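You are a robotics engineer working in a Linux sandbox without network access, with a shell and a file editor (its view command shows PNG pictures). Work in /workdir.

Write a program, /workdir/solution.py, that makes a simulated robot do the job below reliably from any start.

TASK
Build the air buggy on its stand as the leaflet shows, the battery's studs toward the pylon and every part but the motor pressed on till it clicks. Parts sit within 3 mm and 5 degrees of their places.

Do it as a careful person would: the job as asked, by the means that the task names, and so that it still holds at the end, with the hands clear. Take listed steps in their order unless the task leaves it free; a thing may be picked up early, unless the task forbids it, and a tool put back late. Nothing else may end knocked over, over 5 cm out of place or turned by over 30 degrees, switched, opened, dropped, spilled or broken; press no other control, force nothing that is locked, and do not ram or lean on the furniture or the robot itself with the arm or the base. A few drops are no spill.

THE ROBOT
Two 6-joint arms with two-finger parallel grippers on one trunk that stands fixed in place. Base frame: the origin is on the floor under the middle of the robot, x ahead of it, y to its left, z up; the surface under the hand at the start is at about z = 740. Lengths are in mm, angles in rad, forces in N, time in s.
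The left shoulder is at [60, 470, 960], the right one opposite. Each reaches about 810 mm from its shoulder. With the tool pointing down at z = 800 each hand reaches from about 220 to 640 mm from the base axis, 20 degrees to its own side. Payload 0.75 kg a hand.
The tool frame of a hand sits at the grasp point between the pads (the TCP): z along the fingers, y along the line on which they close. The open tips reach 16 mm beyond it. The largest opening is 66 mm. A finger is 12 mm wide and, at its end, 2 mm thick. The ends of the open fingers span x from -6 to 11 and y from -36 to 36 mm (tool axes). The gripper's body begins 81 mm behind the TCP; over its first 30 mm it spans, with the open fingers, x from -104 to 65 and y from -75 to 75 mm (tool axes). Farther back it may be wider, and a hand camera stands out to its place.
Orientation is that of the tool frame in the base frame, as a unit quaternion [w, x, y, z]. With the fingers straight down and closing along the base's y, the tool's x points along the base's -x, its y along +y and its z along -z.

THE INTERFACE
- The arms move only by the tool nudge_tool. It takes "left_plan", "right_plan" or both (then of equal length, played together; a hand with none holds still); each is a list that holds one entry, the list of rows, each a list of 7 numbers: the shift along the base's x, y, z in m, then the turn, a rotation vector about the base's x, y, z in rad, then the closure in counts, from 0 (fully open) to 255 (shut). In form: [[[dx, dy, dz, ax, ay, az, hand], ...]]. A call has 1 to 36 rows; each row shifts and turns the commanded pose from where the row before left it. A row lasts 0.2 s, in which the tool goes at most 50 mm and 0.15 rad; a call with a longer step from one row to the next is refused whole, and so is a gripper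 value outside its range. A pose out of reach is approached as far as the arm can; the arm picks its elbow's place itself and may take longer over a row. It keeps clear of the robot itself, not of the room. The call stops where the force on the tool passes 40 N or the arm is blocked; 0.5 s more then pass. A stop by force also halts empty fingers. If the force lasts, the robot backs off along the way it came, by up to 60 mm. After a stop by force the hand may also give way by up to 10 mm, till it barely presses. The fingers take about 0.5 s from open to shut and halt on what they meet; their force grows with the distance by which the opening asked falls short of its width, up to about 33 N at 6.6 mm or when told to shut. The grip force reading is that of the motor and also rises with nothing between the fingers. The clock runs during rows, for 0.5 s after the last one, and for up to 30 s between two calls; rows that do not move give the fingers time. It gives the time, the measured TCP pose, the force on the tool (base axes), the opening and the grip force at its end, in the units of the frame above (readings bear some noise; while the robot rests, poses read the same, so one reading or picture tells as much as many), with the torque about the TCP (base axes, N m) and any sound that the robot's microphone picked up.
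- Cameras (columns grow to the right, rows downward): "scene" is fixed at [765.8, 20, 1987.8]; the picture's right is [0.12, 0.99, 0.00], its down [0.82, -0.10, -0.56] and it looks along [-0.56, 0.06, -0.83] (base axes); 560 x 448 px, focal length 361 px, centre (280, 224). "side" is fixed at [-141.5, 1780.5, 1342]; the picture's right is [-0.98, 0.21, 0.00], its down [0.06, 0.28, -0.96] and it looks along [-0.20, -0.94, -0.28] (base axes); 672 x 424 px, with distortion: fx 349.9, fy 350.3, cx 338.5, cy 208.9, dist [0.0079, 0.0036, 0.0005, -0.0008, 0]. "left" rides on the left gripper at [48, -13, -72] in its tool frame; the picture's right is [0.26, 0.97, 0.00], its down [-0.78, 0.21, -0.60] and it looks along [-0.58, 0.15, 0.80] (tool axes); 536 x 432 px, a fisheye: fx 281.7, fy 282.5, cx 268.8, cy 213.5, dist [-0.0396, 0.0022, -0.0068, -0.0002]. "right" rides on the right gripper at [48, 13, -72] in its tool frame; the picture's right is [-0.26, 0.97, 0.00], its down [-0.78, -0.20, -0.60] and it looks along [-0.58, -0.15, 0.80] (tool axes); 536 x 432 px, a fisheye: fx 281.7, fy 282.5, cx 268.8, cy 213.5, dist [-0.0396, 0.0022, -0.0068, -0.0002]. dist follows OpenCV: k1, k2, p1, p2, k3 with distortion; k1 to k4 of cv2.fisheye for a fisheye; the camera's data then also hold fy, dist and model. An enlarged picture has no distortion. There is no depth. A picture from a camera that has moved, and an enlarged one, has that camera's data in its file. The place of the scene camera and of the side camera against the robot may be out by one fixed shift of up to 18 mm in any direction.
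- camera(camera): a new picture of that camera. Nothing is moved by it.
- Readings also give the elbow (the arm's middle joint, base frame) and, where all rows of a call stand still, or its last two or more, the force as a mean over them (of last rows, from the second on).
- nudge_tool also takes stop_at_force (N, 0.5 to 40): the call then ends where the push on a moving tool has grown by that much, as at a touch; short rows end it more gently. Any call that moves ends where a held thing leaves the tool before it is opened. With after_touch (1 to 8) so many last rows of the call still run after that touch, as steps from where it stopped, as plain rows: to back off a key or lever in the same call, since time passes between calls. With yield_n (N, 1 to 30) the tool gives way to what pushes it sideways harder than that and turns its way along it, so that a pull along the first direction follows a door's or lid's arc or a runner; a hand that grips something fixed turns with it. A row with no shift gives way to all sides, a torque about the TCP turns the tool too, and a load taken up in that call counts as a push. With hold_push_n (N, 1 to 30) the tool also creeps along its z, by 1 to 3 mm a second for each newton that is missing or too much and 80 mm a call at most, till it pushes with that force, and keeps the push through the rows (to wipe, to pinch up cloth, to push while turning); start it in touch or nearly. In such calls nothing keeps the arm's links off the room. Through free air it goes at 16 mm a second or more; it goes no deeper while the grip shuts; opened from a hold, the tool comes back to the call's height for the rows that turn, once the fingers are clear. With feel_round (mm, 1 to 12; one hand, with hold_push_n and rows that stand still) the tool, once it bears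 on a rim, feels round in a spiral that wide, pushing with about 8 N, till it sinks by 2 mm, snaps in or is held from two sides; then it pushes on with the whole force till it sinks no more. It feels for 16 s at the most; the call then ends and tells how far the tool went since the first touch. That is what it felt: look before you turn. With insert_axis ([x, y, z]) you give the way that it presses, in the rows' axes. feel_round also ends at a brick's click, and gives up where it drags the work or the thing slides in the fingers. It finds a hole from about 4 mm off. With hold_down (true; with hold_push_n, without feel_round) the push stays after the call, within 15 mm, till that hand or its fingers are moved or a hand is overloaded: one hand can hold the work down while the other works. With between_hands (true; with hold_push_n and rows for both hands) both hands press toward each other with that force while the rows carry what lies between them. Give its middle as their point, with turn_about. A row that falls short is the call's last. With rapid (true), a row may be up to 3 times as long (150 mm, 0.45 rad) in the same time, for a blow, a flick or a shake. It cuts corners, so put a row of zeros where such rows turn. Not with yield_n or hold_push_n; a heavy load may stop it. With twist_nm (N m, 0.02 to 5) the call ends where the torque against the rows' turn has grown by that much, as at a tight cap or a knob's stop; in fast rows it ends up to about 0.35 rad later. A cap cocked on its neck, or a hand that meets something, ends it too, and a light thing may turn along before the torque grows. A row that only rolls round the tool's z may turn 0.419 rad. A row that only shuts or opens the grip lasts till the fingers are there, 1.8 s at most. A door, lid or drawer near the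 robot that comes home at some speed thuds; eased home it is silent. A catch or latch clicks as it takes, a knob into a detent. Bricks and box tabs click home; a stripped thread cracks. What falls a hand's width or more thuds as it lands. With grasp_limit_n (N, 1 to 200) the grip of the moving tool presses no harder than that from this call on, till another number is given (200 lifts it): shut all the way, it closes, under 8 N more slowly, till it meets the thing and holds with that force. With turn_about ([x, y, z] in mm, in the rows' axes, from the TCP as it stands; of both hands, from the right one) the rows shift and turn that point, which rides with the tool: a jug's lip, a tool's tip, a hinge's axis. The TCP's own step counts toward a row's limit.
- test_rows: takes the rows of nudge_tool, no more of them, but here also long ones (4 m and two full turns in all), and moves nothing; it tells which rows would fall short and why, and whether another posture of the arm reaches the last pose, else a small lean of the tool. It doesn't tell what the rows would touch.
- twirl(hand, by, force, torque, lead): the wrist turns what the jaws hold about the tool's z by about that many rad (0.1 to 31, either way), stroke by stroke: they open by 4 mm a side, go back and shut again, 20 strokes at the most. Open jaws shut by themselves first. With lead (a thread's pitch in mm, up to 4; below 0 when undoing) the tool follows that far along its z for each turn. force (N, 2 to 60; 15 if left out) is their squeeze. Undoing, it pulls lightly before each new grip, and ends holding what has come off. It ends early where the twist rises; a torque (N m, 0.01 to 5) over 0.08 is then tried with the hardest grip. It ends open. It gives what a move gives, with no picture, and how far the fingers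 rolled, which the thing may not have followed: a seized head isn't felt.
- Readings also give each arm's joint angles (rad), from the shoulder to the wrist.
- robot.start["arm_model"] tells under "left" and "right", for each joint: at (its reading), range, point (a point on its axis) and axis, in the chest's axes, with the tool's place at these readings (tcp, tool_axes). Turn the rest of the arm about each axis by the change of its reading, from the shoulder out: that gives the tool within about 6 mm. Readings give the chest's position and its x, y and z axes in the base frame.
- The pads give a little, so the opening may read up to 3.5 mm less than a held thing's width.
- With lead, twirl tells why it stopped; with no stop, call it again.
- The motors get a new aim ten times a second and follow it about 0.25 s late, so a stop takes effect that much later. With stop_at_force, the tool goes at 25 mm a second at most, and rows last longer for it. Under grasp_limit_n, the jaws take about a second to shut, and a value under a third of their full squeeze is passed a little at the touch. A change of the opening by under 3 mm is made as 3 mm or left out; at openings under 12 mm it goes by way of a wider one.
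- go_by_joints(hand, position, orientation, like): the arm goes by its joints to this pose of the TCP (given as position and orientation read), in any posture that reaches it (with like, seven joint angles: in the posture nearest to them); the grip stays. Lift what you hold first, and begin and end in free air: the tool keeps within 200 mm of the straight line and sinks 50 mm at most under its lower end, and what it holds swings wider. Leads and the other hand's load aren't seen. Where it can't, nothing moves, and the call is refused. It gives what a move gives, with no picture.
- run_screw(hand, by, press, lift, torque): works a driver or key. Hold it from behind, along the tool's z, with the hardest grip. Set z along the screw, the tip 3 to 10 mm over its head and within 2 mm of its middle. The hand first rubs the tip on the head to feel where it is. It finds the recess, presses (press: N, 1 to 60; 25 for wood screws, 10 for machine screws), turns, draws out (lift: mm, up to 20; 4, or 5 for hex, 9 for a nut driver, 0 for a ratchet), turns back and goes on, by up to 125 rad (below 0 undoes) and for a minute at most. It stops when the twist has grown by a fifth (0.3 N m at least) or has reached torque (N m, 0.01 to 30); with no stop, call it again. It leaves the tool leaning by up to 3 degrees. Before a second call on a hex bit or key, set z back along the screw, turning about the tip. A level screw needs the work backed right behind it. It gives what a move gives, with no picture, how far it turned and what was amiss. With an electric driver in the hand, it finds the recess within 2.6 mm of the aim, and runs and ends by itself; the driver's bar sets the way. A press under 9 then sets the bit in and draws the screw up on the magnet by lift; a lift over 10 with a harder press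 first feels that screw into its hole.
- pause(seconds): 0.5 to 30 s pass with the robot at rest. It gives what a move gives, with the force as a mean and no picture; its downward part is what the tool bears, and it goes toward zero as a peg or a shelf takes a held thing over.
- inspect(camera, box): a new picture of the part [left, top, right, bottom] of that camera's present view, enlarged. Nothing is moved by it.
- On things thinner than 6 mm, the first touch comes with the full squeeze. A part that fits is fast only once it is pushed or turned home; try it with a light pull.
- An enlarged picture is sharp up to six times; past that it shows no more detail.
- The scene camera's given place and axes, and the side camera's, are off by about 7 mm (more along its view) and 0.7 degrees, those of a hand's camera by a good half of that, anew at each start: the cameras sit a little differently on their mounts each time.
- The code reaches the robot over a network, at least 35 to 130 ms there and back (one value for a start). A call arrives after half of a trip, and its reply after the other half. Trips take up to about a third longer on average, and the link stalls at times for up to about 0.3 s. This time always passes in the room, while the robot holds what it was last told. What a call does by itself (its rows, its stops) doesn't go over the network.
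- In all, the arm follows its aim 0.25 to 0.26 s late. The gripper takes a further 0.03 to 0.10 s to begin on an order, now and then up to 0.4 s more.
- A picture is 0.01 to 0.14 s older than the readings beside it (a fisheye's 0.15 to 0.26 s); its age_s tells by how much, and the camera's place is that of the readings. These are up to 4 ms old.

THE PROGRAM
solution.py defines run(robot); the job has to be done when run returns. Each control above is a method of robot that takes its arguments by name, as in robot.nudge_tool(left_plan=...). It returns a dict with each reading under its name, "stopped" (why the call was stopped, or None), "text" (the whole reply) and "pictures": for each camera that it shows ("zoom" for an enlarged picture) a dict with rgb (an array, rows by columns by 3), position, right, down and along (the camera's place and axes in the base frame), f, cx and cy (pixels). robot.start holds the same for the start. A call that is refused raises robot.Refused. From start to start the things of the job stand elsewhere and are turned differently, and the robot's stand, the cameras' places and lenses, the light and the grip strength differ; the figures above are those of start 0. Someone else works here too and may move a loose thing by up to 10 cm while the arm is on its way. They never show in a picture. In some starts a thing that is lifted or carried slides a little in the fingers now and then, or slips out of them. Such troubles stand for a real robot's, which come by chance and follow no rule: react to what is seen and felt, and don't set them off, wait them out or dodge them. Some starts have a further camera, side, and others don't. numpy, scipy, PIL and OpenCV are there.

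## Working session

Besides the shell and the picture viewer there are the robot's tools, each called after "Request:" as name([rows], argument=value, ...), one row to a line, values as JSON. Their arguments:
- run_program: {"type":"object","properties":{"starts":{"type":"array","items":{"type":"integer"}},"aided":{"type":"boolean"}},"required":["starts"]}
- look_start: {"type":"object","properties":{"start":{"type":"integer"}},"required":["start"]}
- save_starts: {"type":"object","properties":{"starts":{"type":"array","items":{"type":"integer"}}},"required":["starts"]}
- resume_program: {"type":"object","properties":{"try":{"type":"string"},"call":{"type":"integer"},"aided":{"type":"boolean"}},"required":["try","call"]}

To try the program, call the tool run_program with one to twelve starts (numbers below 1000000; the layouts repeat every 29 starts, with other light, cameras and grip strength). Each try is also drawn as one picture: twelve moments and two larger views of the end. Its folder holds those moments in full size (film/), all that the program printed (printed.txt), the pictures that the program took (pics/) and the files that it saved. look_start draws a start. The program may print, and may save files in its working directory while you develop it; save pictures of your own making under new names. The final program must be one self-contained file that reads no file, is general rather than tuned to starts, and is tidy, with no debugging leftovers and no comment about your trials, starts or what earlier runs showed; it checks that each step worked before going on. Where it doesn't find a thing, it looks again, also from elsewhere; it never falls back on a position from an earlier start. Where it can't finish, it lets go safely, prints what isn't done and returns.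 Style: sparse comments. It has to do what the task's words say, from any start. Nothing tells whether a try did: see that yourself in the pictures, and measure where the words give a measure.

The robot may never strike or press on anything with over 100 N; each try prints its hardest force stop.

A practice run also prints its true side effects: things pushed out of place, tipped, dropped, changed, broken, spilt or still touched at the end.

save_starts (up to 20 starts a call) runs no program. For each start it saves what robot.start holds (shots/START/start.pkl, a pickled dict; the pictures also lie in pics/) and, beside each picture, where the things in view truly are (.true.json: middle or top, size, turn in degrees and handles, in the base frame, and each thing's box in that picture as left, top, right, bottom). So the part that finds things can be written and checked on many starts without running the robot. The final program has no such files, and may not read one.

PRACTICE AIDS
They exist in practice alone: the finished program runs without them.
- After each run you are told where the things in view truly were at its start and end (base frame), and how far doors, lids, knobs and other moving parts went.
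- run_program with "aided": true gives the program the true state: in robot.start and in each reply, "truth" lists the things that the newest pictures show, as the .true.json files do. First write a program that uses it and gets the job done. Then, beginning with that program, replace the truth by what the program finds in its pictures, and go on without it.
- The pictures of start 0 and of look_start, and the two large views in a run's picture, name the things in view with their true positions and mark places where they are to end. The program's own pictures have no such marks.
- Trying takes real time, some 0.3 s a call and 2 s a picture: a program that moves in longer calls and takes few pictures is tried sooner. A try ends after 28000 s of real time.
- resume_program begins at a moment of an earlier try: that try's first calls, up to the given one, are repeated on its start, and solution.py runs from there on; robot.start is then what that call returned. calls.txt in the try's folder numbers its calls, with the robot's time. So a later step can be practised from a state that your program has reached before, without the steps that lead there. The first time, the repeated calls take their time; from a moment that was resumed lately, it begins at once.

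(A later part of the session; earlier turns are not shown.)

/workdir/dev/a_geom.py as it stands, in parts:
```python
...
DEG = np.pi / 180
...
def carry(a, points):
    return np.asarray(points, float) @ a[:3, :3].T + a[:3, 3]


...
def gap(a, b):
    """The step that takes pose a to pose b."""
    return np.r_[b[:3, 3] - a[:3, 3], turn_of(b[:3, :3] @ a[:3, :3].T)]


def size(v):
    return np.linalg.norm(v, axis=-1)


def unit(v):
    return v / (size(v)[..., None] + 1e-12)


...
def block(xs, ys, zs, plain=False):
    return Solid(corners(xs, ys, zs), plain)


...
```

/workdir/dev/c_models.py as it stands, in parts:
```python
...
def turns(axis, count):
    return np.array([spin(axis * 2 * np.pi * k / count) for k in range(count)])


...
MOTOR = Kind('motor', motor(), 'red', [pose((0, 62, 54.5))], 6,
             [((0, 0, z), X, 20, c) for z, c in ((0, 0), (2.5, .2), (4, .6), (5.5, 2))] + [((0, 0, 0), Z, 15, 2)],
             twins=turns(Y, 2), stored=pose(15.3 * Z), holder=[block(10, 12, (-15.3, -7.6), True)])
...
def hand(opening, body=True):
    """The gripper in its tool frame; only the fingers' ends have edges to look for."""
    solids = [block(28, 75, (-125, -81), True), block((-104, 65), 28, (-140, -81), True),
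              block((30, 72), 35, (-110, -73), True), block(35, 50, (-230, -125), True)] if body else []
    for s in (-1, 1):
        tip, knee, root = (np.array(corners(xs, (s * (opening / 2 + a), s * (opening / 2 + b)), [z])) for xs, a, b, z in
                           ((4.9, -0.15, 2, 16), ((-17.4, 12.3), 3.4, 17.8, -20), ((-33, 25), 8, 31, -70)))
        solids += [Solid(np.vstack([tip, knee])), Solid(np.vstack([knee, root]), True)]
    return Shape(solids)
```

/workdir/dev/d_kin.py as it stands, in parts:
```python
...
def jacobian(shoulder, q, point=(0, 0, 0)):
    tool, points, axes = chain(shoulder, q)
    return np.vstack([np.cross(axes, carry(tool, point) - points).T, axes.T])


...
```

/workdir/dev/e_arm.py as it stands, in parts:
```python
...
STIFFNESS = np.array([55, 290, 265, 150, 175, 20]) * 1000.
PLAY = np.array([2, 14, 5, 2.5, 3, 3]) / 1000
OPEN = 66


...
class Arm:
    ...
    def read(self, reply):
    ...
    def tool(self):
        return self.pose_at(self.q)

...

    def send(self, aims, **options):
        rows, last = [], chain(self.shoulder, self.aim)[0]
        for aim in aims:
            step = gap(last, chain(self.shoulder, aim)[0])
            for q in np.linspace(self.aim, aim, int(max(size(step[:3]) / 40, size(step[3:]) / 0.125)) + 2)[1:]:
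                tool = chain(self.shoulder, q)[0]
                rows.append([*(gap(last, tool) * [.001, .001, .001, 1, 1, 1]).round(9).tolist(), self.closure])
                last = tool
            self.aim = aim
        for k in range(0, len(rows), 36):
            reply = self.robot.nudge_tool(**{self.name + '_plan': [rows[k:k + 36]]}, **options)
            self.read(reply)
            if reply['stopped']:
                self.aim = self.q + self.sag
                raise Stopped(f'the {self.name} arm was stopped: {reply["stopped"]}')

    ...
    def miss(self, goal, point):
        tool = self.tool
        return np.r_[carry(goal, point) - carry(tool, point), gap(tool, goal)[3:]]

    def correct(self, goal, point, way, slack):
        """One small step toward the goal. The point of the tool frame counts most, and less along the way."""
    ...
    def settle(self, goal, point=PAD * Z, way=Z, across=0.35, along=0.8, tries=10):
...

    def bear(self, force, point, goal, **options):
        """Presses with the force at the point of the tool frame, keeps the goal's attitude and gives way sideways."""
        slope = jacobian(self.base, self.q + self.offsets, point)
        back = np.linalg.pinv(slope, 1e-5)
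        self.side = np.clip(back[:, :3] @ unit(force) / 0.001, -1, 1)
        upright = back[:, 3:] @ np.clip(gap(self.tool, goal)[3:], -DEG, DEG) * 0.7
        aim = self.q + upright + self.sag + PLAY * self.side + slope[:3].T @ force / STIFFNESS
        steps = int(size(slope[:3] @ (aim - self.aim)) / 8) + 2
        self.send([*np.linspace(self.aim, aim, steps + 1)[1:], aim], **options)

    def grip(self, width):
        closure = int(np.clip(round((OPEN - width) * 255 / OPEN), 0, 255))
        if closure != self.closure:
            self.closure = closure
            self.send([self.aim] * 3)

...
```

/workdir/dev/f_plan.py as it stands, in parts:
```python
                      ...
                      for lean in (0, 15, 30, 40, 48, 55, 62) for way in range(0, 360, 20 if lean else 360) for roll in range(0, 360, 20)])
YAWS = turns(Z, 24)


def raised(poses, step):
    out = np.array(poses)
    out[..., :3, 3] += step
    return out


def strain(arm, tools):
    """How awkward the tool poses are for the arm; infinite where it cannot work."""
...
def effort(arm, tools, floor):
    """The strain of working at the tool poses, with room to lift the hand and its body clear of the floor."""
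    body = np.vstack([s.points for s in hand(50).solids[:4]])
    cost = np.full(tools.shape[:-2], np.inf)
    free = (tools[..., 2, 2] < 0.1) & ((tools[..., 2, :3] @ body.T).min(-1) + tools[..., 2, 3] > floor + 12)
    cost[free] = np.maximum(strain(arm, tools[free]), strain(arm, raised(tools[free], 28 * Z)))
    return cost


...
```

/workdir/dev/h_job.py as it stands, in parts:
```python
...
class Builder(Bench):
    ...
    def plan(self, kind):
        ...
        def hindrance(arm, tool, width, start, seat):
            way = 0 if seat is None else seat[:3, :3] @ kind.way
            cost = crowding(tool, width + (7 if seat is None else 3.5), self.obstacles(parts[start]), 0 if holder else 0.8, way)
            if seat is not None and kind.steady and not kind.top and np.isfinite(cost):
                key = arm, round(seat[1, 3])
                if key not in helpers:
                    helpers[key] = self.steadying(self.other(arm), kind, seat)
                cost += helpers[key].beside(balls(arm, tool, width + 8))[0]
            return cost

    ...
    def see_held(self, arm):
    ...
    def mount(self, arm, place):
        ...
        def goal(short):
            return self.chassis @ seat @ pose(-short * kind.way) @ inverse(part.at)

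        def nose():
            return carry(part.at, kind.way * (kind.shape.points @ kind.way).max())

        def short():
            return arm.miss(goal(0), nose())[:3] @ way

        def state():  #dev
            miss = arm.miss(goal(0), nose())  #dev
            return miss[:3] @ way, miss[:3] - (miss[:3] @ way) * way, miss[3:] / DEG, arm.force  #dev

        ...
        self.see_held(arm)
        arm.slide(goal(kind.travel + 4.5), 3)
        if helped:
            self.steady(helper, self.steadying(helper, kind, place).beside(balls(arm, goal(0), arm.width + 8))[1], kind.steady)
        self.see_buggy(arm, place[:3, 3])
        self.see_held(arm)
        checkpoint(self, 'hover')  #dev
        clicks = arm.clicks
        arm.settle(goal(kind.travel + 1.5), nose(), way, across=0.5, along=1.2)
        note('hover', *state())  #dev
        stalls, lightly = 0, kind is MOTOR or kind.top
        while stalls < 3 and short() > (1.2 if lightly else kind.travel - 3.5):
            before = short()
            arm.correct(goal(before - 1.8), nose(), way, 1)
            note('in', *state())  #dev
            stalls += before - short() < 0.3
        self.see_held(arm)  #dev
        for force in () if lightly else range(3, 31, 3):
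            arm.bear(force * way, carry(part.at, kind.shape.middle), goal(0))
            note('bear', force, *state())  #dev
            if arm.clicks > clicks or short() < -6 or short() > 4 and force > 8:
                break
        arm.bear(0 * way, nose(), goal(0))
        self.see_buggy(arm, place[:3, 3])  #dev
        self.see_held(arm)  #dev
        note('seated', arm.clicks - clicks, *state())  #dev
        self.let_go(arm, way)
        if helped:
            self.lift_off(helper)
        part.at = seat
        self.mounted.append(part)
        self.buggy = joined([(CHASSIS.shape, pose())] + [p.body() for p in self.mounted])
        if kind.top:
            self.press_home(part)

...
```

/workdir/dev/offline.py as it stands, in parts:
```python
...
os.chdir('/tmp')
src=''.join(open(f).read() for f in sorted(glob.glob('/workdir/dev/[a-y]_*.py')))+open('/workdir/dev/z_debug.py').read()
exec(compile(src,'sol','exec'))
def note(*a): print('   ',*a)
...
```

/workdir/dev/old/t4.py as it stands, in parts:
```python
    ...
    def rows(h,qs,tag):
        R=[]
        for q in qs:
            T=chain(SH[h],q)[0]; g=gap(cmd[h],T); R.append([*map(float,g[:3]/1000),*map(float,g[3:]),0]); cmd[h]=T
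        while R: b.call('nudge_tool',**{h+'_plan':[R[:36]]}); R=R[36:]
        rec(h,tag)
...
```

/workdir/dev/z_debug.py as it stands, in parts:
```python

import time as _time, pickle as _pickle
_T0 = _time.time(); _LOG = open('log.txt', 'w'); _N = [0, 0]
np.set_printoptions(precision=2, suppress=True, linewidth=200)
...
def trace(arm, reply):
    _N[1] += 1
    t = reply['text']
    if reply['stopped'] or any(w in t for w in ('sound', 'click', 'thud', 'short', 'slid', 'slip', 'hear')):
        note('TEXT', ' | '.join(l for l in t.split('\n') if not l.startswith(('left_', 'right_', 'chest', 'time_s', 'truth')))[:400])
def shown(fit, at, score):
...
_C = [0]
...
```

```bash
cd /workdir && ./lg 017 'TEXT time_s: [0-9.]*$' 400
```

```text
[280 p0 2s] in 12.80 [0.02 1.45 0.29] [-0.08 0.19 -0.39] [-0.3 0.9 0.8] [2.48 -0.16 8.44]
[281 p0 3s] in 12.82 [0. 0.07 0.65] [-0.45 0.06 -0.38] [-1.3 4.8 0.] [3.97 -2.28 11.17]
[282 p0 4s] in 11.22 [-0.01 -0.86 0.03] [-0.63 0.1 -0.34] [-3.8 6.9 0.8] [3.67 -3.07 11.14]
[283 p0 5s] in 9.84 [-0.01 -1.49 0.77] [-0.56 -0.19 -0.33] [-2.4 3.3 0.4] [3.52 -4.33 11.89]
[284 p0 6s] in 8.92 [0. -0.01 0.74] [-0.26 -0.11 0.04] [-1.9 1.4 0.8] [4.48 -4.03 12.91]
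[285 p0 7s] in 7.51 [-0. -0.3 0.31] [-0.38 -0.07 0.25] [-2.8 6.5 0.6] [4.33 -4.32 13.11]
[286 p0 8s] in 6.76 [-0. 0.09 -0.52] [-0.1 -0.03 -0.07] [-2.6 7.3 0.6] [4.72 -3.84 11.24]
[287 p0 9s] in 5.58 [0.01 1.46 -0.61] [0.32 0.05 0.06] [-2.7 2.6 1.3] [4.84 -2.49 10.74]
[288 p0 10s] in 5.17 [0.01 1.05 -0.31] [0.24 0.08 0.05] [-4.6 6.2 0.4] [5.57 -0.38 10.4]
[289 p0 11s] in 5.37 [-0. -0.03 0.03] [-0.05 0.03 -0.05] [-3.2 5.9 0.8] [6.24 -0.66 9.99]
[290 p0 12s] in 5.15 [0.01 0.44 0.24] [-0.19 0.02 0.02] [-4.4 6.9 1.7] [7.36 -0.54 10.27]
[291 p0 13s] in 0.44 [0. 0.62 -0.57] [0.5 0.09 -0.38] [1.4 -2.8 1.6] [3.96 -0.54 10.23]
[292 p0 15s] bear 4 -1.63 [0.01 0.58 -0.27] [0.38 -0.14 -0.17] [-5.5 3.6 2.4] [18.86 9.44 9.39]
[293 p0 17s] bear 8 -2.03 [0.01 1.1 -0.13] [0.5 -0.33 -0.19] [-9.7 2. 3.3] [39.12 22.48 10.78]
[294 p0 19s] bear 12 -3.15 [0.02 2.09 -0.52] [0.81 -0.4 -0.54] [-13.6 2.4 1.6] [56.68 36.2 11.87]
[295 p0 20s] pulse 15 -3.46 [0.02 2.31 -0.55] [1.01 -0.6 -0.77] [-15.4 -1.4 1.2] [69.68 46.76 12.98]
[296 p0 21s] back 15 -3.54 [0.02 2.17 -0.56] [0.88 -0.59 -0.66] [-14. 1.9 0.8] [56.24 36.29 11.77]
[297 p0 22s] TEXT time_s: 620.3 | heard: snap | stops so far: 1 | stopped in row 1 (left hand): the arm was blocked; the commanded pose is now the measured one
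[297 p0 22s] the left arm was stopped: stopped in row 1 (left hand): the arm was blocked; the commanded pose is now the measured one
```

```bash
cd /workdir/dev
python - <<'E'
s=open('c_models.py').read()
s=s.replace('''    solids = [block(28, 75, (-125, -81), True), block((-104, 65), 28, (-140, -81), True),
              block((30, 72), 35, (-110, -73), True), block(35, 50, (-230, -125), True)] if body else []''','''    solids = [block(35, 82, (-130, -74), True), block((-111, 72), 35, (-145, -74), True),
              block((30, 76), 38, (-110, -68), True), block(40, 55, (-230, -125), True)] if body else []''').replace('"""The gripper in its tool frame; only the fingers\' ends have edges to look for."""','"""The gripper in its tool frame, with a margin round its body; only the fingers\' ends have edges to look for."""')
open('c_models.py','w').write(s)
s=open('f_plan.py').read()
s=s.replace('''    """The strain of working at the tool poses, with room to lift the hand and its body clear of the floor."""
    body = np.vstack([s.points for s in hand(50).solids[:4]])
    cost = np.full(tools.shape[:-2], np.inf)
    free = (tools[..., 2, 2] < 0.1) & ((tools[..., 2, :3] @ body.T).min(-1) + tools[..., 2, 3] > floor + 12)
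    cost[free] = np.maximum(strain(arm, tools[free]), strain(arm, raised(tools[free], 28 * Z)))
    return cost
''','''    """The strain of working at the tool poses, with room to lift the hand, its body clear of floor and platform."""
    body = np.vstack([s.points for s in hand(50).solids[:4]])
    cost = np.full(tools.shape[:-2], np.inf)
    down = tools[..., 2, 2] < 0.1
    cost[down] = strain(arm, tools[down])
    fine = np.isfinite(cost)
    x, z = (tools[fine][:, i, :3] @ body.T + tools[fine][:, i, 3:] for i in (0, 2))
    free = (z > np.where(x < PLATFORM[0], PLATFORM[1], floor + 5)).all(1)
    cost[fine] = np.where(free, np.maximum(cost[fine], strain(arm, raised(tools[fine], 28 * Z))), np.inf)
    return cost
''').replace("YAWS = turns(Z, 24)\n","YAWS = turns(Z, 24)\nPLATFORM = 215, 875\n")
open('f_plan.py','w').write(s)

s=open('e_arm.py').read()
s=s.replace("def send(self, aims, **options):","def send(self, aims):").replace("[rows[k:k + 36]]}, **options)","[rows[k:k + 36]]})")
s=s.replace("self.aim = self.q + self.sag\n                raise","self.aim = self.q\n                raise")
i,j=s.index('    def bear('),s.index('    def grip(')
s=s[:i]+'''    def bear(self, force, point, goal):
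        """Presses with the force at the point of the tool frame, keeps the goal's attitude and gives way sideways.

        The waist is so soft that a level push takes a long lead of the command. A little force across the
        push shortens that lead, and what exceeds LEAD is given only in the last row.
        """
        slope = jacobian(self.base, self.q + self.offsets, point)
        give, across = slope[:3, 0] * size(slope[:3, 0]) / STIFFNESS[0], unit(np.cross(force, Z))
        if abs(give @ force) > LEAD:
            force = force - across * np.clip((give @ force - LEAD * np.sign(give @ force)) / (give @ across), -4.5, 4.5)
        back = np.linalg.pinv(slope, 1e-5)
        self.side = np.clip(back[:, :3] @ unit(force) / 0.001, -1, 1)
        upright = back[:, 3:] @ np.clip(gap(self.tool, goal)[3:], -DEG, DEG) * 0.7
        rest, lead = self.q + upright + self.sag + PLAY * self.side, slope[:3].T @ force / STIFFNESS
        first = rest + lead * min(1, LEAD / (abs(give @ force) + 1))
        steps = int(size(slope[:3] @ (first - self.aim)) / 12) + 1
        self.send([*np.linspace(self.aim, first, steps + 1)[1:], rest + lead])

'''+s[j:]
s=s.replace("OPEN = 66\n","OPEN, LEAD = 66, 66\n")
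open('e_arm.py','w').write(s)

s=open('h_job.py').read()
s=s.replace('''        arm.settle(goal(kind.travel + 1.5), nose(), way, across=0.5, along=1.2)
        note('hover', *state())  #dev
        stalls, lightly = 0, kind is MOTOR or kind.top
        while stalls < 3 and short() > (1.2 if lightly else kind.travel - 3.5):
            before = short()
            arm.correct(goal(before - 1.8), nose(), way, 1)
            note('in', *state())  #dev
            stalls += before - short() < 0.3
        self.see_held(arm)  #dev
        for force in () if lightly else range(3, 31, 3):
            arm.bear(force * way, carry(part.at, kind.shape.middle), goal(0))
            note('bear', force, *state())  #dev
            if arm.clicks > clicks or short() < -6 or short() > 4 and force > 8:
                break
''','''        stalls, lightly = 0, kind is MOTOR or kind.top
        for _ in range(30):
            before, aside = short(), size(np.cross(arm.miss(goal(0), nose())[:3], way))
            if stalls == 4 or before < (1.2 if lightly else kind.travel - 3.5):
                break
            waiting = aside > 0.6 and kind.travel < before < kind.travel + 2
            arm.correct(goal(before - (0.2 if waiting else 1.5)), nose(), way, 1)
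            note('in', *state())  #dev
            stalls = stalls + 1 if before - short() < 0.3 and not waiting else 0
        for force in () if lightly else (4, 7, 10, 13, 16, 18, 20, 22, 25, 28):
            try:
                arm.bear(force * way, carry(part.at, kind.shape.middle), goal(0))
            except Stopped:
                break
            note('bear', force, *state())  #dev
            if arm.clicks > clicks or short() < -10 or short() > 4 and force > 12:
                break
''')
s=s.replace("            if seat is not None and kind.steady and not kind.top and np.isfinite(cost):\n","            if seat is not None and kind.steady and not kind.top and np.isfinite(cost):\n                cost += (max(0, abs(np.cross(tool[:3, 3] - arm.base, way)[2]) - 460) / 22) ** 2\n")
open('h_job.py','w').write(s)
s=open('z_debug.py').read()
s=s.replace("    _N[1] += 1\n","    _N[1] += 1\n    if hasattr(arm, 'aim'): _pickle.dump((_C[0], arm.name, _sys._getframe(3).f_code.co_name, arm.aim, arm.q, arm.sag.copy(), arm.force, arm.width), _TR); _TR.flush()\n").replace("import time as _time,","import sys as _sys, time as _time,").replace("_N = [0, 0]","_N = [0, 0]; _TR = open('trace.pkl', 'wb')")
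s=s.replace("'truth')))[:400]","'truth', 'left joints', 'right joints')))[:400]")
open('z_debug.py','w').write(s)
E
(python offline.py "[(0,0),(100,-150),(50,0),(0,-100)]" > /tmp/o1.txt 2>&1 & python offline.py "[(0,50),(50,-150),(0,-150),(50,-50)]" > /tmp/o2.txt 2>&1; wait; cat /tmp/o1.txt /tmp/o2.txt | awk '/layout/||/no grip/||/None/||$2>8.0||/pressing/' | cut -c1-120); python build.py 015:241
```

```text
layout 0 0
      ('pressing', 'left', 1.408782422482074, [0, 62]) 0.7s
      ('pressing', 'left', 0.4722189684684205, [15, 55]) 0.8s
layout 100 -150
  wheel 9.0 [('right', 46, 42.0, [497, -69, 788])] 303 5.5s
  wheel 12.5 [('left', 20, 42.0, [419, -27, 787]), ('right', 30, 42.0, [571, -69, 788])] 280 1.2s
  cab 10.1 [('left', 40, 59.0, [419, -27, 766]), ('right', 20, 37.3, [534, -127, 798])] 6 0.1s
      ('pressing', 'left', 0.7748924866568323, [40, 40]) 0.1s
      ('pressing', 'left', 0.6370228640611832, [48, 40]) 0.1s
layout 50 0
  wheel 9.5 [('left', 0, 42.0, [369, -2, 787]), ('right', 11, 42.0, [521, -35, 788])] 430 2.0s
      ('pressing', 'left', 0.7041421329257143, [15, 55]) 0.4s
      ('pressing', 'left', 0.5779687834411321, [15, 48]) 0.4s
layout 0 -100
      ('pressing', 'left', 0.21642794186206488, [30, 40]) 0.5s
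      ('pressing', 'left', 0.2816779783071539, [30, 48]) 0.3s
layout 0 50
      ('pressing', 'left', 1.4087990080535633, [0, 62]) 0.8s
      ('pressing', 'left', 0.6314517272364335, [0, 62]) 0.6s
layout 50 -150
  wheel 8.7 [('right', 41, 42.0, [447, -69, 788])] 303 3.5s
      ('pressing', 'left', 0.28773365466095624, [40, 30]) 0.3s
      ('pressing', 'left', 0.2186763431452594, [40, 30]) 0.2s
layout 0 -150
      ('pressing', 'left', 0.1948314860125389, [30, 40]) 0.4s
      ('pressing', 'left', 0.326401590556047, [30, 48]) 0.3s
layout 50 -50
  wheel 9.3 [('left', 0, 42.0, [369, 23, 787]), ('right', 15, 42.0, [447, -85, 788])] 658 7.9s
      ('pressing', 'left', 0.6104185326655638, [30, 55]) 0.4s
      ('pressing', 'left', 0.18058332370723945, [30, 40]) 0.3s
1510 lines
```

Request:
resume_program(try="015_start0", call=241)

```text
start 0: the program crashed; ended at 673 s after 81 calls; force stops 0; side effects: none; picture: runs/018_start0/film.png
truly, at the start (base frame, mm): buggy motor middle [450.0, -130.0, 780.0], turned 0.0 degrees; buggy wheel middle [335.0, 277.0, 786.0], turned -90.0 degrees; buggy wheel middle [335.0, 201.0, 786.0], turned -90.0 degrees; buggy wheel middle [397.0, 277.0, 786.0], turned -90.0 degrees; buggy wheel middle [397.0, 201.0, 786.0], turned -90.0 degrees; motor pylon middle [520.0, -140.0, 791.0], turned -90.0 degrees; motor clamp middle [450.0, -215.0, 773.0], turned -90.0 degrees; buggy propeller middle [520.0, -220.0, 785.0], turned -90.0 degrees; purple block battery middle [375.0, -145.0, 774.0], turned -90.0 degrees; buggy cab middle [500.0, 240.0, 788.0], turned -90.0 degrees; roof beacon middle [385.0, -225.0, 783.0], turned -90.0 degrees; buggy switch middle [315.0, -140.0, 780.0], turned -90.0 degrees; buggy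 bumper middle [320.0, -215.0, 772.0], turned 0.0 degrees; front right axle middle [398.0, -33.0, 787.0], turned to 0.0 degrees (shut 0.0, open 360.0); buggy chassis middle [430.0, 18.0, 795.0], turned -90.0 degrees; rear right axle middle [398.0, 83.0, 787.0], turned to 0.0 degrees (shut 0.0, open 360.0)
truly, at the end (base frame, mm): buggy motor middle [450.0, -131.0, 780.0], turned 0.0 degrees; buggy wheel middle [335.0, 276.0, 786.0], turned -90.0 degrees; buggy wheel middle [394.0, -35.0, 787.0], turned 91.0 degrees; buggy wheel middle [392.0, 81.0, 787.0], turned -89.0 degrees; buggy wheel middle [466.0, 82.0, 787.0], turned -89.0 degrees; motor pylon middle [520.0, -141.0, 791.0], turned -90.0 degrees; motor clamp middle [450.0, -216.0, 773.0], turned -90.0 degrees; buggy propeller middle [520.0, -221.0, 785.0], turned -90.0 degrees; purple block battery middle [375.0, -146.0, 774.0], turned -90.0 degrees; buggy cab middle [500.0, 239.0, 788.0], turned -90.0 degrees; roof beacon middle [385.0, -226.0, 783.0], turned -90.0 degrees; buggy switch middle [315.0, -141.0, 780.0], turned -90.0 degrees; buggy bumper middle [320.0, -216.0, 772.0], turned 0.0 degrees; buggy chassis middle [430.0, 17.0, 795.0], turned -89.0 degrees; air buggy board middle [425.0, 24.0, 768.0], turned -90.0 degrees
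truly, parts that move: front right axle turns from 0 (shut) to 360 (open) degrees: 0 at the start, -2.7 to 14.9 on the way, 14.9 at the end; rear right axle turns from 0 (shut) to 360 (open) degrees: 0 at the start, -6.1 to 0 on the way, -6.1 at the end; front left axle turns from 0 (shut) to 360 (open) degrees: -0 at the start, -0 to -0 on the way, -0 at the end; rear left axle turns from 0 (shut) to 360 (open) degrees: -0 at the start, -0 to 7.7 on the way, 7.4 at the end
Traceback (most recent call last):
  File "solution.py", line 1448, in run
    b.fit(kind)
    ~~~~~^^^^^^
  File "solution.py", line 1422, in fit
    self.pick(part, arm, tool, width)
    ~~~~~~~~~^^^^^^^^^^^^^^^^^^^^^^^^
  File "solution.py", line 1277, in pick
    self.see_loose(arm, part, spread((2.5, 2.5, 1.5), (1.5, 1.5, 3)))
    ~~~~~~~~~~~~~~^^^^^^^^^^^^^^^^^^^^^^^^^^^^^^^^^^^^^^^^^^^^^^^^^^^
  File "solution.py", line 1250, in see_loose
    score, at, _ = Fit(picture, part.kind.shape, self.things(part) + self.hands()).best(part.at, doubt)
                   ~~~^^^^^^^^^^^^^^^^^^^^^^^^^^^^^^^^^^^^^^^^^^^^^^^^^^^^^^^^^^^^
  File "solution.py", line 294, in __init__
    self.screens = [(s, inverse(at) @ picture.camera) for s, at in screens]
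                                      ^^^^^^^^^^^^^^
AttributeError: 'NoneType' object has no attribute 'camera'
```

```bash
cd /workdir && wc -l dev/*.py && ls runs
```

```text
  222 dev/a_geom.py
  145 dev/b_vision.py
   12 dev/build.py
  150 dev/c_models.py
   42 dev/d_kin.py
  168 dev/e_arm.py
  216 dev/f_plan.py
  243 dev/g_scene.py
  265 dev/h_job.py
   26 dev/lib.py
   22 dev/look.py
   27 dev/offline.py
   57 dev/z_debug.py
 1595 total
002_start1
004_start0
005_start0
006_start0
007_start0
008_start0
009_start0
010_start0
011_start0
012_start0
013_start0
014_start0
015_start0
016_start0
017_start0
018_start0
```

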